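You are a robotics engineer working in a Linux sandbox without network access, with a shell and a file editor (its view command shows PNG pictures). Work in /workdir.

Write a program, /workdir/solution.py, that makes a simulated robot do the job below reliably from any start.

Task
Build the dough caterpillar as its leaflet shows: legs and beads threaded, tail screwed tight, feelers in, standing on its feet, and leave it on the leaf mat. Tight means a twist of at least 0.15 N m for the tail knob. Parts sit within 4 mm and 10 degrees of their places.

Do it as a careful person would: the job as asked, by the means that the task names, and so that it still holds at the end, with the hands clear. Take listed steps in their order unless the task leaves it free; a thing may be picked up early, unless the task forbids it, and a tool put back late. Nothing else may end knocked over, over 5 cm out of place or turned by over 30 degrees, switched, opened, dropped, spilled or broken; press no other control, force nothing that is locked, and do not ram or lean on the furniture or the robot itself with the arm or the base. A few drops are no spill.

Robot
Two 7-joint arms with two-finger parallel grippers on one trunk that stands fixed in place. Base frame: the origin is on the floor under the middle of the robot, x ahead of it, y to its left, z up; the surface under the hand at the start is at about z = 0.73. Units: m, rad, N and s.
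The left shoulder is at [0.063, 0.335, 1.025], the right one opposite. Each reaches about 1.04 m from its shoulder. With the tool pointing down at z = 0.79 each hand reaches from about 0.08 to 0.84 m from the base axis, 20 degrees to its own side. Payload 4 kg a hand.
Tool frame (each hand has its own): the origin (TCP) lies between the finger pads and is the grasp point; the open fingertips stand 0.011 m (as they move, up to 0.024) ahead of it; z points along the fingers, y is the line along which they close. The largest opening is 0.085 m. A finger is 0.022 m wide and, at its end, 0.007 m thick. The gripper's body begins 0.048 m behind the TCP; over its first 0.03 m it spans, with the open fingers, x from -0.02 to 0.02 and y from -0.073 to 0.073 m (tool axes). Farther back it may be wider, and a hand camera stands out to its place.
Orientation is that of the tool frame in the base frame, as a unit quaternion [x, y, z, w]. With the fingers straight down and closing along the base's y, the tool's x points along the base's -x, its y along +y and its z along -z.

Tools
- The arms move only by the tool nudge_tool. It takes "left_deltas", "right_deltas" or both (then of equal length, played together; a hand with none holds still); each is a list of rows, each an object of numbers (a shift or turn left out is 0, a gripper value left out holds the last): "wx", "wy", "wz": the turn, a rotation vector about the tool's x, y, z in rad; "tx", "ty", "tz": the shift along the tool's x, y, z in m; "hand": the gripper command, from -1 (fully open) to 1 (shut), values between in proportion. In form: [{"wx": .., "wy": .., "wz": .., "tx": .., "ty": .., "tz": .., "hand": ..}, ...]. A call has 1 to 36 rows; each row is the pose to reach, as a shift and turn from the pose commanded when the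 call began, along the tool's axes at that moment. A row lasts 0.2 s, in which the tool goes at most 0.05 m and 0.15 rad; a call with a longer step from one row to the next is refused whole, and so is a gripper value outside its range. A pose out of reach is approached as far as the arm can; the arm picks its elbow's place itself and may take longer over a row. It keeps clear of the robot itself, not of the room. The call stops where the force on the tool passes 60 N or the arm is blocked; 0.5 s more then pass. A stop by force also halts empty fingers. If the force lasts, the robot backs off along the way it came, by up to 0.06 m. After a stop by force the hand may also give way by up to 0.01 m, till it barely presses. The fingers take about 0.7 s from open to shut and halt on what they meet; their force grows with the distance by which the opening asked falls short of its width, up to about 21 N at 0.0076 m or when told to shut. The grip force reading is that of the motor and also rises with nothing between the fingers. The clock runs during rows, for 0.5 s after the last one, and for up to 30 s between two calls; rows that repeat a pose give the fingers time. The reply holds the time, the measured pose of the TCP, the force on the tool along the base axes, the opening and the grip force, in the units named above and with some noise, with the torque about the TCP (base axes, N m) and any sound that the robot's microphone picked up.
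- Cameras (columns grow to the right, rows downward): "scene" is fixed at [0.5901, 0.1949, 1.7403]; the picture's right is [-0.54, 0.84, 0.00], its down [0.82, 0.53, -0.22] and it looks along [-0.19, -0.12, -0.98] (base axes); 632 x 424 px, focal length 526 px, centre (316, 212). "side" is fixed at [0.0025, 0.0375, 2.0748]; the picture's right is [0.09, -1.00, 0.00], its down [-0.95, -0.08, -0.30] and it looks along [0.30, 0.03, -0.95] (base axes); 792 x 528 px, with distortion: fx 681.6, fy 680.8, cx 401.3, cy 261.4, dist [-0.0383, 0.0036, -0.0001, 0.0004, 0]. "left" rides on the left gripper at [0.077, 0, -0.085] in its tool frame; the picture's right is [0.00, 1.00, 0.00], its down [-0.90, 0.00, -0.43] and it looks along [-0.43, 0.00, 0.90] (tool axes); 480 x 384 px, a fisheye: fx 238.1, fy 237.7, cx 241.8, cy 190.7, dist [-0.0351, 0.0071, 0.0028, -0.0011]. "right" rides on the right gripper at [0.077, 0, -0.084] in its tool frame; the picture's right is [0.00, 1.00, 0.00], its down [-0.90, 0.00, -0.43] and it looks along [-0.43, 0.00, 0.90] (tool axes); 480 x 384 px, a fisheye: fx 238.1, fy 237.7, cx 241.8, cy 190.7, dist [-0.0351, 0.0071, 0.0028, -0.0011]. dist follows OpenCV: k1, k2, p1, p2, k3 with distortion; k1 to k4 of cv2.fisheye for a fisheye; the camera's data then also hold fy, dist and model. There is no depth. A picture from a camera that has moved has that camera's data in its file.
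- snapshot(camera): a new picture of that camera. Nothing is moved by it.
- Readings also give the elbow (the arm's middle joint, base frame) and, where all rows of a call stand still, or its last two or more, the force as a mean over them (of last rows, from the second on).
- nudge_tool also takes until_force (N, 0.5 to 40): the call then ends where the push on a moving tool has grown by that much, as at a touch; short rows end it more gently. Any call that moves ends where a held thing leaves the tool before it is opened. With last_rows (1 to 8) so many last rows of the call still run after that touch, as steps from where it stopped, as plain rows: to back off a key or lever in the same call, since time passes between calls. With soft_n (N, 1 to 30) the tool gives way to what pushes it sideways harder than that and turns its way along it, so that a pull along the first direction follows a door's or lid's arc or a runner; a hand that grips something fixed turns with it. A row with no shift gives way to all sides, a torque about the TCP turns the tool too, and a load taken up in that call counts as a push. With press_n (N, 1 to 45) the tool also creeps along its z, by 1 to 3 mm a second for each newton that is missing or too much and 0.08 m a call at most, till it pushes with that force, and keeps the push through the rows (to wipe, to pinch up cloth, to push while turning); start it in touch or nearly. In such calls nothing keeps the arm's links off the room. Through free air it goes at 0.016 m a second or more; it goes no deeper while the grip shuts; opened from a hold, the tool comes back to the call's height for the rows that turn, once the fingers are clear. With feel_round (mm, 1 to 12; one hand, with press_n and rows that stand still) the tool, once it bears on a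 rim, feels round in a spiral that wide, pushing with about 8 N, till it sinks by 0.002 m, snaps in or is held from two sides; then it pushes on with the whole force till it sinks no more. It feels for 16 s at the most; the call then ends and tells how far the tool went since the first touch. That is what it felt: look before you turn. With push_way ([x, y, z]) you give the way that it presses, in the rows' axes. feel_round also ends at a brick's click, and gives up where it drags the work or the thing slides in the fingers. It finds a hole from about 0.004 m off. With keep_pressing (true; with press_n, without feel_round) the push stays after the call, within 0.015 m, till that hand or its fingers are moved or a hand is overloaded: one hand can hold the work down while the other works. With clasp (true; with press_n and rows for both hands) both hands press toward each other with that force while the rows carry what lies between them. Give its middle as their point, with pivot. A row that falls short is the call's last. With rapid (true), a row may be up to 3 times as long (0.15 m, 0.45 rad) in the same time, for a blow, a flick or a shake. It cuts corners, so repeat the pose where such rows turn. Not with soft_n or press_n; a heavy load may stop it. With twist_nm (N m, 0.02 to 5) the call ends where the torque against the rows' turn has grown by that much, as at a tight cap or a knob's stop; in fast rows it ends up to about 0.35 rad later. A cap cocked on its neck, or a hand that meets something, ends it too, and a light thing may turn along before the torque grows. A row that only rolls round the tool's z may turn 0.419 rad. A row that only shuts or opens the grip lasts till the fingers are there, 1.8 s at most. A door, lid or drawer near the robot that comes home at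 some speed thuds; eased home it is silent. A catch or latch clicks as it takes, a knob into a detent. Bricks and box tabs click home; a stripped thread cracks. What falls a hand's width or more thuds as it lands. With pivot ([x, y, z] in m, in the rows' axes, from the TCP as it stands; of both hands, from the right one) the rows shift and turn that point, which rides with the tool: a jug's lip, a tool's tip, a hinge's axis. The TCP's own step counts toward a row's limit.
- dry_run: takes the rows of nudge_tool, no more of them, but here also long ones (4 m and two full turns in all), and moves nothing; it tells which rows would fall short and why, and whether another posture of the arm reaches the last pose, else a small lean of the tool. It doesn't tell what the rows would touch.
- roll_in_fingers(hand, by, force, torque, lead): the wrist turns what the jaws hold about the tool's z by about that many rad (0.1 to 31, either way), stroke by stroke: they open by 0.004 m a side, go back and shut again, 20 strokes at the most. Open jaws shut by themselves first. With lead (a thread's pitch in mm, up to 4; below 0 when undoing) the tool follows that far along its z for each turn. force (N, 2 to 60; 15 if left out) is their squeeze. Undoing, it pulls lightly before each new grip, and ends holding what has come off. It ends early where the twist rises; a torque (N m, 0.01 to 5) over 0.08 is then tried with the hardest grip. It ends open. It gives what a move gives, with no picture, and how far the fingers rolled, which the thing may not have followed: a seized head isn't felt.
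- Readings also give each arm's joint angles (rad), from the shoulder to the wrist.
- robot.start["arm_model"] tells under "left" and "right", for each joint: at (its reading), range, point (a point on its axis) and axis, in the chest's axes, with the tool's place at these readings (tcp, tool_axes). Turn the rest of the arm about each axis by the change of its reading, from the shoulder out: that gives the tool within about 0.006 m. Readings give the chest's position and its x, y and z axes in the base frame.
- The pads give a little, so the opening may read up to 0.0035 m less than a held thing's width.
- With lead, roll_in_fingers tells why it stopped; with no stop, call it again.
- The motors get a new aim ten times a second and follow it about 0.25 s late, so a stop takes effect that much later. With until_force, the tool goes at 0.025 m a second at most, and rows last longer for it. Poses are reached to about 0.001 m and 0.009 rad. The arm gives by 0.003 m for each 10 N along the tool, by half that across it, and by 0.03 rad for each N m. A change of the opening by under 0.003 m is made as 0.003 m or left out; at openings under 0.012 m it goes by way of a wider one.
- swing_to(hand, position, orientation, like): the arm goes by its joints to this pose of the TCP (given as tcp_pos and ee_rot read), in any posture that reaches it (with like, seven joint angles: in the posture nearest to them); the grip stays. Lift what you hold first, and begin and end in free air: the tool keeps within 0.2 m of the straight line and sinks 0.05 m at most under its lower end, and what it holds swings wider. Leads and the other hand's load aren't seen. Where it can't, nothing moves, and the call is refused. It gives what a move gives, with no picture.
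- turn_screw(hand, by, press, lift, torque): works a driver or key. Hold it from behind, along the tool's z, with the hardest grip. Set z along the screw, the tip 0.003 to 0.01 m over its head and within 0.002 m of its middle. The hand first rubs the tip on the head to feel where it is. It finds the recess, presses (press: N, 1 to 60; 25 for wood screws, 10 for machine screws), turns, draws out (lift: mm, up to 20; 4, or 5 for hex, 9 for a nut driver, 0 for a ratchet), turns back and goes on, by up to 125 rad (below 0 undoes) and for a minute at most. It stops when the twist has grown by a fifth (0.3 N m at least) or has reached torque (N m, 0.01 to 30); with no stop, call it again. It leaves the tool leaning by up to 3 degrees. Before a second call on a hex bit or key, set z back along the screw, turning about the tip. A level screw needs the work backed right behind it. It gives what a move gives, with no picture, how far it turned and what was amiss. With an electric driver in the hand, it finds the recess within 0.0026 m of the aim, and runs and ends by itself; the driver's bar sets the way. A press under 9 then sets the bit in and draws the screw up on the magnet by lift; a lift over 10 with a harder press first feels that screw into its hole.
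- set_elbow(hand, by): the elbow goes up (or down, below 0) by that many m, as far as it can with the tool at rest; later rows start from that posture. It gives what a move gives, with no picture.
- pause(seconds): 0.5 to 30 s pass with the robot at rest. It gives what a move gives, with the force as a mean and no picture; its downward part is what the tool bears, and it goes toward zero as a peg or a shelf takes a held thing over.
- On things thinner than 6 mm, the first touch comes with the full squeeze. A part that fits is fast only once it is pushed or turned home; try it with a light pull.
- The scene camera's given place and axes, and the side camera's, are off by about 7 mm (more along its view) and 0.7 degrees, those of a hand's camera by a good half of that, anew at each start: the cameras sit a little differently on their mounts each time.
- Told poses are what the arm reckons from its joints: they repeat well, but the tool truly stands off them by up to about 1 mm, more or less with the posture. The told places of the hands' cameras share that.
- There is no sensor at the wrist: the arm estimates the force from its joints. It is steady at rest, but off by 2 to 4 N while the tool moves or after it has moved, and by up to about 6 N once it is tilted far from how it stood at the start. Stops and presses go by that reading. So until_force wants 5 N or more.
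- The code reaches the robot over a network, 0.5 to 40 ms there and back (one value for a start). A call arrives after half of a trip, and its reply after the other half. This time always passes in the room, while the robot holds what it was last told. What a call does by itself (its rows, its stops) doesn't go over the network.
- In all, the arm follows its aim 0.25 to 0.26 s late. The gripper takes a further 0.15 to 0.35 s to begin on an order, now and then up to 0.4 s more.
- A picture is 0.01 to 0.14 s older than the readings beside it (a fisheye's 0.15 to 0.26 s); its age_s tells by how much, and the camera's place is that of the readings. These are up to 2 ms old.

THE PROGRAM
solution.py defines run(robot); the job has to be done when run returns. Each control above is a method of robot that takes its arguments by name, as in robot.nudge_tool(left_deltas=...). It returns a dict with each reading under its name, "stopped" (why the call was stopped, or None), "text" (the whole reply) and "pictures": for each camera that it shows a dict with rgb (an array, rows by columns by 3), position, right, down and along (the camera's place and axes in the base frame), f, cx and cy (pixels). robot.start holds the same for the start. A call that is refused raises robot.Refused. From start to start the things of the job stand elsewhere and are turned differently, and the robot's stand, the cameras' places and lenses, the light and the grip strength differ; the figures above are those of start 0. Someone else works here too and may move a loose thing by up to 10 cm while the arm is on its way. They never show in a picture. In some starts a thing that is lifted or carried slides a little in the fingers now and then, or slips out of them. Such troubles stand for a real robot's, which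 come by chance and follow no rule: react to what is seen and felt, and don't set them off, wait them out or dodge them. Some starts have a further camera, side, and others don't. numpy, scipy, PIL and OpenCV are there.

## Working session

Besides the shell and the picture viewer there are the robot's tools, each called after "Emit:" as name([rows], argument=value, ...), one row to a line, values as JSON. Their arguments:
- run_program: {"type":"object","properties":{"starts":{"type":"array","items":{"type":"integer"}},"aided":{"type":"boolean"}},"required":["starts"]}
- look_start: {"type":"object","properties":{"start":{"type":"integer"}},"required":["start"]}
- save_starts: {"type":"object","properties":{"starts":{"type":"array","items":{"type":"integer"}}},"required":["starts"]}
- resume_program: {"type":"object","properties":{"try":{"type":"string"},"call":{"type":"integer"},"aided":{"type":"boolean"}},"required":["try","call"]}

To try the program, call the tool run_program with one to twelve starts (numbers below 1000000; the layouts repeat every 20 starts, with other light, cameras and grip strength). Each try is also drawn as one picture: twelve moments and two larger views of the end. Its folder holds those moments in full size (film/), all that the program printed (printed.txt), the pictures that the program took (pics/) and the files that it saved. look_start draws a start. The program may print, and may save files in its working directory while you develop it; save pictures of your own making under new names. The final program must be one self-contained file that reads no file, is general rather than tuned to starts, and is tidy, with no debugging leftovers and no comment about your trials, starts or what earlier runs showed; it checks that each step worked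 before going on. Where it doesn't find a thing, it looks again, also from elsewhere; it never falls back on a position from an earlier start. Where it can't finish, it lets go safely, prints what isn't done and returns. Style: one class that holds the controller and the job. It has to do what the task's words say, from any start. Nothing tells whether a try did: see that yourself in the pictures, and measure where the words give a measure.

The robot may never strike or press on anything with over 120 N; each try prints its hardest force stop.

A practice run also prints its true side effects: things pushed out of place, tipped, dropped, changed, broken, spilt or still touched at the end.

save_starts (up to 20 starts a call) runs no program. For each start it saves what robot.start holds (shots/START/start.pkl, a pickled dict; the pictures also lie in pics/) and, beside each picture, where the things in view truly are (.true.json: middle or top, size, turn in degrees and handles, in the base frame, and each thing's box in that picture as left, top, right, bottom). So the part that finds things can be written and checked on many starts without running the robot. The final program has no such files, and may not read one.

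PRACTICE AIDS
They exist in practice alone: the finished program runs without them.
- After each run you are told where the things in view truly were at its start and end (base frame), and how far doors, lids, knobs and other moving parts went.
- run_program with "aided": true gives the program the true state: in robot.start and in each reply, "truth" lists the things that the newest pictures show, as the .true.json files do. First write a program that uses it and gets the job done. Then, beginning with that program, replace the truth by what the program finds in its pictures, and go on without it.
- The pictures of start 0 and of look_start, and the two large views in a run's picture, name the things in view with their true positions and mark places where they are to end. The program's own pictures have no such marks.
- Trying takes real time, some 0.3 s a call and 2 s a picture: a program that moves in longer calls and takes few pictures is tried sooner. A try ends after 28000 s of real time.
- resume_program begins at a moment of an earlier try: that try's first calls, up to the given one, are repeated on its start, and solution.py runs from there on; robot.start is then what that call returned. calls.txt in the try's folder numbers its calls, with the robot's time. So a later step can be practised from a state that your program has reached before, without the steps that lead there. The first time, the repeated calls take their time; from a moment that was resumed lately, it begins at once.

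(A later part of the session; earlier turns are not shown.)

```bash
cd /workdir; ls; wc -l src/*; cat src/a_geometry.py src/b_shapes.py
```

```text
dev
job.py
pics
runs
shots
solution.py
src
start0
tab.py
v
  114 src/a_geometry.py
  134 src/b_shapes.py
  201 src/c_seeing.py
  157 src/d_finding.py
   91 src/e_arms.py
  424 src/f_control.py
  309 src/g_job.py
    4 src/z_run.py
 1434 total
"""Builds the dough caterpillar of the leaflet and leaves it standing on the leaf mat.

The head is stood on the mat with its rod up, the legs and beads are threaded from above, and
the tail knob is screwed on while the other hand holds the head. The caterpillar is then tipped
onto its feet and gets its feelers. Everything is found with the two hand cameras, by fitting
the outlines of the parts to the edges in the pictures.
"""
from itertools import product
from types import SimpleNamespace as Record

import cv2
import numpy as np
from numpy.linalg import inv, norm
from scipy.spatial.transform import Rotation

MM = 0.001
DEG = np.pi / 180
UP = np.array([0.0, 0.0, 1.0])
HANDS = ("left", "right")
TABLE = 0.73
MAT, MAT_TOP = (0.2, 0.4), TABLE + 2 * MM
LEAFLET_WIDTH, LEAFLET_HEIGHT, LEAFLET_SLOPE = 0.42, 0.265, 0.72
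TURNS = np.arange(0, 360, 30) * DEG


# ------------------------------------------------------------------ poses, as 4 x 4 matrices

def frame(position=(0, 0, 0), turn=(0, 0, 0)):
    """The pose with that position and rotation vector; stacks of them give stacks."""
    position, turn = np.broadcast_arrays(np.asarray(position, float), np.asarray(turn, float))
    pose = np.zeros(turn.shape[:-1] + (4, 4))
    matrices = Rotation.from_rotvec(turn.reshape(-1, 3).copy()).as_matrix()
    pose[..., :3, :3] = matrices.reshape(turn.shape + (3,))
    pose[..., :3, 3] = position
    pose[..., 3, 3] = 1
    return pose


def origin(pose):
    return pose[..., :3, 3]


def turn_of(pose):
    turns = Rotation.from_matrix(pose[..., :3, :3].reshape(-1, 3, 3)).as_rotvec()
    return turns.reshape(pose.shape[:-2] + (3,))


def apply(pose, points):
    return points @ np.swapaxes(pose[..., :3, :3], -1, -2) + pose[..., None, :3, 3]


def moved(pose, shift):
    return frame(shift) @ pose


def placed(pose, position):
    return moved(pose, position - origin(pose))


def at_height(pose, z):
    return moved(pose, np.multiply.outer(z - pose[..., 2, 3], UP))


def upright(position, yaw=0.0):
    return frame(position, np.multiply.outer(yaw, UP))


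def aim(position, heading, lean=0.0):
    """A tool pose, fingers down, that leans them toward the heading and its camera away."""
    return upright(position, heading) @ frame(turn=(0, np.pi - lean, 0))


def on_its_side(position, heading):
    """The pose of a lying part: z toward the heading, x down."""
    return upright(position, heading) @ frame(turn=(0, np.pi / 2, 0))


def heading_of(pose):
    """The heading of a pose made by aim; for an upright or lying part, the one it was made with."""
    return np.arctan2(-pose[..., 0, 1], pose[..., 1, 1])


def stands(pose):
    return pose[2, 2] > 0.7


def toward(heading):
    return np.array([np.cos(heading), np.sin(heading), 0.0])


def wrap(angle):
    return (angle + np.pi) % (2 * np.pi) - np.pi


def unit(vectors):
    return vectors / np.maximum(norm(vectors, axis=-1, keepdims=True), 1e-12)


def apart(one, other):
    """The level distance between two poses."""
    return norm((origin(one) - origin(other))[..., :2], axis=-1)


def between(start, end, swing, share):
    """The pose a share of the way along a straight move that swings so far about the vertical."""
    rest = turn_of(inv(start) @ upright((0, 0, 0), -swing) @ end)
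    pose = upright((0, 0, 0), swing * share) @ start @ frame(turn=rest * share)
    return placed(pose, origin(start) + (origin(end) - origin(start)) * share)


def difference(one, other):
    """How far two poses are apart, and by what angle."""
    step = inv(one) @ other
    return norm(origin(step)), norm(turn_of(step))


# ------------------------------------------------------------------ the parts

# A shape is a list of convex pieces. Each has a mix of red, green and blue that reads higher
# inside its outline than outside. A piece that is `facing` somewhere is a hole in a surface.
MIX = {"blue": (-1, 0, 1), "orange": (1, 0, -1), "red": (1, -1, 0), "purple": (0, -3, 2.4),
       "pale": (0, 0, 2), "cream": (1, -2, 1), "wood": (2, 0, -2), "brown": (0.1, -1.3, 0),
       "dark": (-0.4, -0.5, -0.3), "dark blue": (0, -0.5, -1), "dark orange": (-1, -0.3, 0),
       "dark red": (-1.2, 0, 0)}
# Hue in degrees, saturation and brightness, each from and to, with the table taken for white.
COLOURS = {"blue": (180, 230, 0.45, 1, 0.2, 2), "orange": (18, 55, 0.6, 1, 0.4, 2),
           "red": (-25, 12, 0.52, 1, 0.25, 2), "purple": (240, 300, 0.28, 1, 0.2, 2),
           "brown": (-25, 32, 0.1, 0.6, 0.17, 0.72), "green": (80, 160, 0.09, 1, 0.3, 2),
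           "wood": (10, 50, 0.2, 0.6, 0.45, 1.1)}


def piece(points, colour=None, facing=None):
    mix = None if colour is None else np.array(MIX[colour], float)
    return Record(points=np.asarray(points, float) * MM, mix=mix, facing=facing)


def lathe(profile, sides=36):
    angles = np.arange(sides) * 2 * np.pi / sides
    return np.array([(r * np.cos(a), r * np.sin(a), z) for r, z in profile for a in angles])


def ball(radius, half_length, centre=0.0):
    angles = np.linspace(-1, 1, 13) * np.arcsin(half_length / radius)
    return lathe(zip(radius * np.cos(angles), centre + radius * np.sin(angles)))


def box(xs, ys, zs):
    return np.array([(x, y, z) for x in xs for y in ys for z in zs], float)


def plate(corners, side=1):
    return np.array([(x, side * y, z) for x, y in corners for z in (-5, 5)], float)


def posed(shape, pose):
    return [Record(points=apply(pose, each.points), mix=each.mix,
                   facing=None if each.facing is None else pose[:3, :3] @ each.facing)
            for each in shape]


def bead(colour):
    bores = [piece(lathe([(6.9, 16 * end)]), f"dark {colour}", end * UP) for end in (1, -1)]
    return [piece(ball(22.1, 18), colour)] + bores


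def feeler(length):
    return [piece(ball(7.5, 7.5), "red"),
            piece(lathe([(3, 0), (3, 2.5 - length), (2, -length)], 16), "wood")]


def rod(start, colour="wood"):
    """The rod, from so many mm above the head's middle up to its tip."""
    shaft = [piece(box((-4.5, 4.5), (-4.5, 4.5), (start, 224)), colour)] if start < 224 else []
    return shaft + [piece(lathe([(3.6, max(start, 224)), (3.6, 243), (2.8, 244)], 16), colour)]


# Each part's z runs along the rod, toward the tail, and its x toward the feet.
HUB = [(-14, 8.5), (-8.8, 14), (4.9, 14), (14, 4)]
SHANK = [(4.9, 14), (25.3, 21.8), (34, 21.8), (34, 11.5), (14, 4), (4.9, 4)]
TOE = [(25.3, 21.8), (27.2, 29), (31.5, 29), (34, 26), (34, 21.8)]
LEG = ([piece(np.r_[plate(HUB), plate(HUB, -1)], "brown")]
       + [piece(plate(corners, side), "brown") for corners in (SHANK, TOE) for side in (1, -1)]
       + [piece(box((-4.8, 4.8), (-4.8, 4.8), [5 * end]), "dark", end * UP) for end in (1, -1)])
KNOB = [piece(lathe([(15, -17), (16, -3.5), (14, 3), (10, 8), (6.7, 13), (1.5, 16)]), "purple")]
STICK = 51.5 * MM                      # from the middle of a feeler's ball to its foot
FEELER = feeler(51.5)
HEAD_BACK, ROD_TIP = 21 * MM, 244 * MM  # along the rod, from the middle of the head
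HOLES = np.array([(-24.3, 11.35, -1.2), (-24.3, -11.35, -1.2)]) * MM
HOLE_DEPTH = 17 * MM
HEAD = [piece(ball(27, 21), "cream")] + [
    piece([hole + (side * 0.467 * y, y, z) for y, z, _ in lathe([(3.4, 0)], 16)], "dark",
          unit(hole)) for hole, side in zip(HOLES / MM, (1, -1))]
BLOCK = [piece(box((-21, 69), (-20, 20), (-56.5, -34.5)), "wood")]   # about one of its feelers
# The open gripper as its own camera sees it: pad, finger, knuckle, links and palm, in tool axes.
GRIPPER = [piece(np.multiply(corners, (1, side, 1)), "dark") for side in (1, -1) for corners in (
    [(11.4, 48.5, -1.6), (11.3, 48.6, 6.2), (9.9, 41.6, 8.1), (-10.1, 42.3, 9.3),
     (-9.5, 41.8, -27)],
    [(7.7, 55.2, -25.1), (7.5, 55.3, -1.9), (7.4, 53.4, 3.1)],
    [(11.8, 56.3, -36), (12.9, 54.5, -32.9), (12.6, 52.5, -30.1)],
    [(8.1, 67.3, -35.3), (7.3, 60.9, -32.4)],
    [(12.6, 69.6, -66.7), (12.4, 73.1, -41.3), (12.4, 72.5, -38.7), (12.6, 70.2, -36.5),
     (13.1, 65.7, -35.9), (11.4, 62.3, -37.6)],
    [(-10.6, 61, -41.5), (-11, 58.2, -65.4)],
    [(17.9, 29.3, -67.7), (17.5, 40, -55.4), (17.5, 31.3, -47.7), (18.1, 20.7, -60)],
    [(8.8, 23.6, -56.4), (9, 20.1, -53.1), (8.9, 16.2, -51.2)],
    [(11.1, 16.3, -49.7), (11, 7.8, -49.7), (10.8, 3.8, -50.7)])]


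SPINS = upright((0, 0, 0), TURNS)


def kind_of_part(shape, colour, symmetries, ways, tilt=6.0, **measures):
    """A kind of part; its symmetries are the turns after which it is the same.

    It is put in place in one of so many ways round, and its outline can tell a tilt in the
    fingers of about so many degrees. Its measures, in mm: the radius; the height of its middle
    when standing and lying; the least and greatest width of its patch of colour; the opening with
    which the fingers come, the squeeze that they are told to shut to, and the least that they
    read with it gripped.
    """
    return Record(shape=shape, colour=colour, symmetries=symmetries, round=len(symmetries) > 1,
                  ways=SPINS[::len(SPINS) // ways], tilt=tilt,
                  **{name: np.multiply(value, MM) for name, value in measures.items()})


# A bead is soft and a firm grip narrows its bore, so it is held lightly and square to the rod.
PARTS = {
    "leg": kind_of_part(LEG, "brown", SPINS[:1], 1, radius=32, standing=5, lying=5,
                        patch=(25, 65), opening=48, squeeze=0, gripped=25),
    "knob": kind_of_part(KNOB, "purple", SPINS, 12, radius=17, standing=17, lying=16,
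                         patch=(24, 50), opening=55, squeeze=0, gripped=28),
    "feeler": kind_of_part(FEELER, "red", SPINS, 2, radius=9, standing=56.5, lying=7.5,
                           patch=(9, 23), opening=35, squeeze=9, gripped=11),
    **{colour: kind_of_part(bead(colour), colour, np.r_[SPINS, SPINS @ frame(turn=(np.pi, 0, 0))],
                            4, 0.3, radius=23, standing=18, lying=22,
                            patch=(32, 68), opening=64, squeeze=38, gripped=37)
       for colour in ("blue", "orange", "red")}}
ORDER = ("leg", "blue", "orange", "leg", "red", "blue", "leg", "orange", "knob")
LENGTHS = np.array([2 * PARTS[kind].standing for kind in ORDER])
TOPS = HEAD_BACK + np.r_[0, np.cumsum(LENGTHS)]    # where so many parts end, from the head's middle
PLACES = frame(np.outer(TOPS[:-1] + LENGTHS / 2, UP))
STANDING, LYING = MAT_TOP + HEAD_BACK, MAT_TOP + 34 * MM   # the height of the head's middle


def body_shape(count):
    """The head and its rod with so many parts on it."""
    return HEAD + rod(21) + [each for kind, place in zip(ORDER[:count], PLACES)
                             for each in posed(PARTS[kind].shape, place) if each.facing is None]
```

```bash
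cd /workdir; cat src/c_seeing.py src/d_finding.py
```

```text
# ------------------------------------------------------------------ pictures

def make_view(picture, tool, opening, mount=None):
    """A hand camera's picture, white-balanced on its bright parts, with the camera's pose.

    mount is the camera's pose in the tool's frame, and the told one where it is left out.
    """
    rgb = picture["rgb"].astype(np.float32)
    brightness = rgb.sum(axis=2)
    low, high = np.percentile(brightness, (60, 90))
    white = np.median(rgb[(brightness >= low) & (brightness <= high)], axis=0)
    axes = np.column_stack([picture[axis] for axis in ("right", "down", "along")])
    told = frame(picture["position"], Rotation.from_matrix(axes).as_rotvec())
    return Record(rgb=cv2.GaussianBlur(rgb / np.maximum(white, 1), (0, 0), 0.6), tool=tool,
                  pose=told if mount is None else tool @ mount, dist=np.array(picture["dist"]),
                  focal=np.array([picture["f"], picture["fy"]]),
                  centre=np.array([picture["cx"], picture["cy"]]),
                  blanks=posed(fingers(opening), tool))


def fingers(opening):
    """Blank pieces for what the hand hides in its own picture."""
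    half = opening / 2 / MM
    tip = 24 - 13 * (half / 42.5) ** 3
    blocks = [box((-11, 11), (half, half + 8), (tip - 38, tip)),
              box((-8, 8), (half, half + 14), (tip - 45, tip - 6)),
              np.r_[box((-14, 19), (half + 1, half + 30), [tip - 42]),
                    box((-19, 19), (0, 62), [-80]), box([-19], (0, 40), [-48])]]
    return [piece(block * (1, side, 1)) for block in blocks for side in (1, -1)]


def hiding(view, shape):
    """The view with whatever a posed shape covers left out."""
    blanks = [piece(each.points / MM) for each in shape if each.facing is None]
    return Record(**{**vars(view), "blanks": view.blanks + blanks})


def from_tool(view):
    """The view in the frame of the tool that took it."""
    back = inv(view.tool)
    return Record(**{**vars(view), "pose": back @ view.pose, "blanks": posed(view.blanks, back)})


def stretch(view, angle):
    return np.polyval(np.r_[view.dist[::-1], 1], angle ** 2)


def project(view, points):
    local = (points - origin(view.pose)) @ view.pose[:3, :3]
    angle = np.arctan2(norm(local[..., :2], axis=-1), local[..., 2])[..., None]
    return unit(local[..., :2]) * angle * stretch(view, angle) * view.focal + view.centre


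def sight(view, pixels):
    """The directions, in the base frame, in which those pixels look."""
    offset = (pixels - view.centre) / view.focal
    angle = radius = norm(offset, axis=-1, keepdims=True)
    for _ in range(6):
        angle = radius / stretch(view, angle)
    return np.concatenate([unit(offset) * np.sin(angle), np.cos(angle)], -1) @ view.pose[:3, :3].T


def in_picture(view, pixels, margin=6):
    size = np.array(view.rgb.shape[1::-1])
    return (((pixels > margin) & (pixels < size - margin)).all(axis=-1)
            & (norm(pixels - view.centre, axis=-1) < 0.53 * size[0] - margin))


def sample(view, pixels):
    pixels = pixels.astype(np.float32)
    return cv2.remap(view.rgb, pixels[..., 0], pixels[..., 1], cv2.INTER_LINEAR)


def coloured(rgb, colour):
    hue, saturation, value = np.moveaxis(cv2.cvtColor(rgb, cv2.COLOR_RGB2HSV), -1, 0)
    first, last, pale, full, dark, bright = COLOURS[colour]
    return (((hue - first) % 360 < last - first) & (saturation > pale) & (saturation <= full)
            & (value > dark) & (value < bright))


def patches(view, colour, z):
    """The patches of a colour, each as the points where its pixels meet the level z."""
    mask = cv2.morphologyEx(coloured(view.rgb, colour).astype(np.uint8), cv2.MORPH_OPEN,
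                            np.ones((3, 3), np.uint8))
    for blank in view.blanks:
        cv2.fillConvexPoly(mask, cv2.convexHull(project(view, blank.points).astype(np.int32)), 0)
    count, labels = cv2.connectedComponents(mask)
    eye, found = origin(view.pose), []
    for label in range(1, count):
        pixels = np.argwhere(labels == label)[:, ::-1]
        rays = sight(view, pixels)
        if len(pixels) >= 15 and rays[:, 2].max() < -0.15:
            ranges = (z - eye[2]) / rays[:, 2]
            points = eye + rays * ranges[:, None]
            width = 2 * np.sqrt((ranges ** 2).sum() / view.focal.prod() / np.pi)
            found.append(Record(points=points, middle=points.mean(axis=0), width=width))
    return found


def outline(view, shape, spacing=2.5):
    """Points along the outline of a posed shape: in space, in the picture, normal and mix."""
    eye = origin(view.pose)
    shape = [each for each in shape if each.facing is None
             or each.facing @ unit(eye - each.points.mean(axis=0)) > 0.35]
    ahead = unit(sum(unit(each.points.mean(axis=0) - eye) for each in shape if each.mix is not None))
    across = unit(np.cross(ahead, view.pose[:3, 1]))
    axes = np.column_stack([across, np.cross(ahead, across), ahead])
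    hulls, rims = [], []
    for each in shape:
        local = (each.points - eye) @ axes
        flat = local[:, :2] / np.maximum(local[:, 2:], 0.1 * norm(local, axis=1, keepdims=True))
        order = cv2.convexHull(flat.astype(np.float32), returnPoints=False)[:, 0]
        order = np.r_[order, order[0]]
        outward = unit(np.diff(flat[order], axis=0)[:, ::-1] * (1, -1))
        if each.facing is None:
            hulls.append((each, outward, (outward * flat[order[1:]]).sum(axis=1)))
        if each.mix is not None:
            rims.append((each, each.points[order], outward))
    found = []
    for each, corners, outward in rims:
        angles = norm(np.diff(unit(corners - eye), axis=0), axis=1)
        lengths = np.r_[0, np.cumsum(angles)] * view.focal[0]
        marks = np.arange(spacing / 2, lengths[-1], spacing)
        side = np.searchsorted(lengths, marks) - 1
        share = (marks - lengths[side]) / np.diff(lengths)[side]
        ranges = norm(corners - eye, axis=1)
        share = share * ranges[side] / (share * ranges[side] + (1 - share) * ranges[side + 1])
        points = corners[side] + (corners[side + 1] - corners[side]) * share[:, None]
        local = (points - eye) @ axes
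        beyond = local[:, :2] / local[:, 2:] + outward[side] * 1.5 / view.focal[0]
        pixels = project(view, points)
        keep = in_picture(view, pixels)
        for other, normals, limits in hulls:
            if other is not each and (each.facing is None or other.mix is None):
                keep &= (beyond @ normals.T > limits).any(axis=1)
        along = unit(project(view, points + unit(np.diff(corners, axis=0))[side] * 1e-5) - pixels)
        found.append(np.c_[points, pixels, along[:, ::-1] * (1, -1),
                           np.tile(each.mix, (len(points), 1))][keep])
    return np.split(np.concatenate(found), (3, 5, 7), axis=1)


def edges(view, pixels, normals, mixes, reach):
    """How far along each normal the picture's edge lies, and how much that finding counts."""
    steps = np.arange(-reach - 1.5, reach + 1.6, 0.5)
    colours = sample(view, pixels[:, None] + normals[:, None] * steps[:, None])
    profile = (colours * mixes[:, None]).sum(axis=2)
    fall, steps = profile[:, :-4] - profile[:, 4:], steps[2:-2]
    left, middle, right = fall[:, :-2], fall[:, 1:-1], fall[:, 2:]
    peaks = np.where((middle >= left) & (middle >= right), middle, 0)
    best = np.argmax(peaks / (1 + (steps[1:-1] / reach) ** 2), axis=1)
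    left, middle, right, peak = (row[np.arange(len(best)), best]
                                 for row in (left, middle, right, peaks))
    offsets = steps[1:-1][best] + 0.25 * (right - left) / np.maximum(2 * middle - left - right, 1e-6)
    return np.where(peak > 0, offsets, 0), np.clip((peak - 0.04) / 0.08, 0, 1)


def fit(views, shape, guess, slack, reaches=(8, 5, 3, 2, 2), axes=np.eye(3), give=MM):
    """The pose near a guess at which a shape's outline lies on the edges in the pictures.

    slack is the uncertainty of the guess along and about the axes, in mm and degrees; the
    shape may also swell a little. Returns the pose and the share of the outline that the
    pictures bear out.
    """
    scale = np.r_[np.multiply(slack, np.repeat((MM, DEG), 3)), 0.4]
    change, pose, score = np.zeros(7), guess, 0.0
    for reach in reaches:
        slopes, gaps, weights = [], [], []
        for view in views:
            points, pixels, normals, mixes = outline(view, posed(shape, pose) + view.blanks)
            if len(points):
                offsets, counts = edges(view, pixels, normals, mixes, reach)
                pull = ((project(view, points + axes.T[:, None] * 1e-5) - pixels) * normals).sum(2)
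                twist = np.cross((points - origin(pose)) @ axes, pull.T)
                swell = 1 + give * view.focal[0] / norm(points - origin(view.pose), axis=1)
                slopes.append(np.c_[pull.T / 1e-5, twist / 1e-5, swell] * scale)
                gaps.append(offsets - change[6] * scale[6] * swell)
                weights.append(counts)
        if sum(map(len, gaps)) < 12:
            return guess, 0.0
        slopes, gaps, weights = (np.concatenate(rows) for rows in (slopes, gaps, weights))
        step = np.zeros(7)
        for tolerance in (reach, reach / 2, reach / 4, reach / 4):
            trust = weights / (1 + ((gaps - slopes @ step) / tolerance) ** 2) ** 2
            step = np.linalg.solve(slopes.T * trust @ slopes + np.eye(7),
                                   slopes.T * trust @ gaps - change)
        change += step
        score = np.mean(weights * np.exp(-(gaps - slopes @ step) ** 2))
        shift, turn = (change * scale)[:6].reshape(2, 3) @ axes.T
        pose = placed(frame(turn=turn) @ guess, origin(guess) + shift)
    return pose, score


def cover(view, shape, colour):
    """The share of a posed shape's outline that has the colour just inside it."""
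    solid = [each for each in shape if each.facing is None]
    _, pixels, normals, _ = outline(view, solid + view.blanks)
    if len(pixels) < 6:
        return 0.0
    return coloured(sample(view, (pixels - 2 * normals)[None]), colour).mean()


# ------------------------------------------------------------------ finding things

def obstacle(xs, ys, zs, radius=0.0, slope=0.0):
    """A box, given by ranges or single values, that is widened by the radius and may lean back."""
    return Record(low=np.array([np.min(each) for each in (xs, ys, zs)]),
                  high=np.array([np.max(each) for each in (xs, ys, zs)]),
                  radius=radius, slope=slope)


def clearest(fits):
    return max(fits, key=lambda found: found[1], default=(None, 0.0))


def find_mount(view):
    """The camera's pose in the tool's frame, from the open gripper's outline, and the score."""
    view = from_tool(view)
    view.blanks = []
    seen, score = clearest(
        fit([view], posed(GRIPPER, inv(view.pose)), view.pose @ frame((0, 0, depth * MM)),
            (3, 3, 6, 0.4, 0.4, 0.4), (16, 12, 8, 5, 3, 2, 2, 2), view.pose[:3, :3], 0)
        for depth in (-8, -4, 0, 4, 8))
    return view.pose @ inv(seen) @ view.pose, score


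def find_mat(views):
    """The middle of the mat, with y along its length and x away from the robot."""
    greens = [patch.points[:, :2] for view in views for patch in patches(view, "green", MAT_TOP)
              if patch.width > 0.1]
    if not greens:
        return []
    hull = cv2.convexHull(np.concatenate(greens).astype(np.float32))
    shape = Record(**cv2.moments(hull))
    mat = upright((shape.m10 / shape.m00, shape.m01 / shape.m00, MAT_TOP),
                  np.arctan2(-2 * shape.mu11, shape.mu02 - shape.mu20) / 2)
    # In a glaring picture only the leaf shows, which is a little smaller than the mat.
    sides = np.ptp(hull[:, 0] @ mat[:2, :2], axis=0)
    return [mat] if np.allclose(sides, np.subtract(MAT, 0.015), atol=0.045) else []


def on_mat(mat, points, margin=0.0):
    return (abs(apply(inv(mat), points)[..., :2]) < np.divide(MAT, 2) - margin).all()


def find_leaflet(views, mat):
    """The leaflet as an obstacle: its print is the busiest stretch of the slope behind the mat."""
    foot, step = mat[0, 3] + MAT[0] / 2 + 0.025, 2 * MM
    ys, heights = np.meshgrid(np.arange(-0.4, 0.45, step), np.arange(0.02, 0.2, step))
    grid = np.stack([foot + LEAFLET_SLOPE * heights, ys, TABLE + heights], axis=-1)
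    busy = sum((abs(np.gradient(sample(view, project(view, grid)).sum(axis=2), axis=0)) > 0.08)
               .sum(axis=0) for view in views)
    middle = ys[0, np.argmax(np.convolve(busy, np.ones(int((LEAFLET_WIDTH - 0.02) / step)), "same"))]
    return obstacle((foot - 0.015, 2), middle + np.array([-0.5, 0.5]) * (LEAFLET_WIDTH + 0.02),
                    (0, TABLE + LEAFLET_HEIGHT), slope=LEAFLET_SLOPE)


def find_column(views, count):
    """Where the colours of the standing rod, with so many parts on it, line up best."""
    bands = [(PARTS[kind].colour, place[2, 3]) for kind, place in zip(ORDER[:count], PLACES)]
    bands += [("wood", height) for height in np.arange(TOPS[count] + 10 * MM, ROD_TIP, 20 * MM)]
    grid = np.stack(np.meshgrid(np.arange(0.25, 0.8, 3 * MM), np.arange(-0.4, 0.45, 3 * MM),
                                STANDING), axis=-1)[:, :, 0]
    votes = sum(coloured(sample(view, project(view, grid + height * UP)), colour).astype(float)
                for colour, height in bands for view in views)
    return grid.reshape(-1, 3)[np.argmax(cv2.blur(votes, (3, 3)))]


def body_guesses(views, count):
    """Poses that the head may have with so many parts on its rod, standing or lying."""
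    yield from upright(find_column(views, count), TURNS if count else TURNS[:1])
    for view in views if count == len(ORDER) else ():
        for tail in sized_patches(view, PARTS["knob"], LYING):
            for middle in sized_patches(view, PARTS["red"], LYING):
                along = unit(tail.middle - middle.middle)
                yield on_its_side(tail.middle - PLACES[-1, 2, 3] * along,
                                  np.arctan2(along[1], along[0]))


def find_body(views, count, expected):
    """The head's pose, with so many parts on its rod: where it is expected, or else anywhere."""
    shape, slack = body_shape(count), (6, 6, 0.5, 0.1, 0.1, 6 if count else 0.1)
    for guesses in (expected, body_guesses(views, count)):
        pose, score = clearest(fit(views, shape, guess, slack) for guess in guesses)
        if score > 0.5:
            return [pose]
    return []


def is_there(views, part, pose):
    """Whether the views show that part at that pose."""
    pose, score = fit(views, part.shape, pose, (1, 1, 2, 1, 1, 2), (3, 2))
    shape = posed(part.shape, pose)
    return score > 0.4 and np.mean([cover(view, shape, part.colour) for view in views]) > 0.4


def has_feeler(views, place):
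    """Whether the views show a feeler in that place, in which it may lean a little."""
    pose, score = fit(views, feeler(34), place, (4, 4, 2, 8, 8, 0.1))
    off, top = origin(inv(place) @ pose), posed(FEELER[:1], pose)
    return (score > 0.4 and norm(off[:2]) < 10 * MM and abs(off[2]) < 5 * MM
            and np.mean([cover(view, top, "red") for view in views]) > 0.4)


def sized_patches(view, part, z):
    return [patch for patch in patches(view, part.colour, z)
            if part.patch[0] < patch.width < part.patch[1]]


def part_guesses(view, kind, mat):
    """For each patch that may be such a part: the shapes and poses that it may have."""
    part = PARTS[kind]
    for high, low in zip(patches(view, part.colour, TABLE + part.standing),
                         patches(view, part.colour, TABLE + part.lying)):
        steep = unit(origin(view.pose) - high.middle)[2] > 0.5
        if not (steep and part.patch[0] < low.width and high.width < part.patch[1]):
            continue
        high, low = (patch.middle + (MAT_TOP - TABLE) * on_mat(mat, low.middle[None]) * UP
                     for patch in (high, low))
        if kind == "leg":
            yield [(LEG, upright(high - 10 * MM * toward(turn), turn)) for turn in TURNS]
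        elif kind == "feeler":
            yield ([(FEELER + BLOCK, upright(high, turn)) for turn in TURNS]
                   + [(FEELER, on_its_side(low, turn) @ frame(turn=(0, -5 * DEG, 0)))
                      for turn in np.arange(0, 360, 15) * DEG])
        else:
            yield ([(part.shape, upright(high))]
                   + [(part.shape, on_its_side(low, turn)) for turn in TURNS])


def find_parts(views, kind, mat):
    """The poses of the loose parts of a kind that the views show."""
    found, slack = [], (8, 8, 0.5, 0.1, 0.1, 15)
    for view in views:
        for options in part_guesses(view, kind, mat):
            fits = [fit([view], shape, guess, slack, (8, 5, 3, 2)) for shape, guess in options]
            # A lying part has fewer marks to match, so it has to fit by far the better.
            pose, score = clearest((pose, score * (1 if stands(pose) else 0.87))
                                   for pose, score in fits)
            if score > 0.65:
                found.append((pose, score / norm(origin(pose) - origin(view.pose))))
    poses = []
    for pose, _ in sorted(found, key=lambda each: -each[1]):
        if all(apart(pose, other) > PARTS[kind].radius for other in poses):
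            poses.append(pose)
    return poses


def find_obstacles(views):
    """Cylinders round all that may be a loose part."""
    found = []
    for view, part in product(views, PARTS.values()):
        for patch in sized_patches(view, part, TABLE + part.standing):
            if all(norm(patch.middle[:2] - other.low[:2]) > 10 * MM for other in found):
                top = TABLE + part.standing + part.lying
                found.append(obstacle(*patch.middle[:2], (0, top), part.radius))
    return found
```

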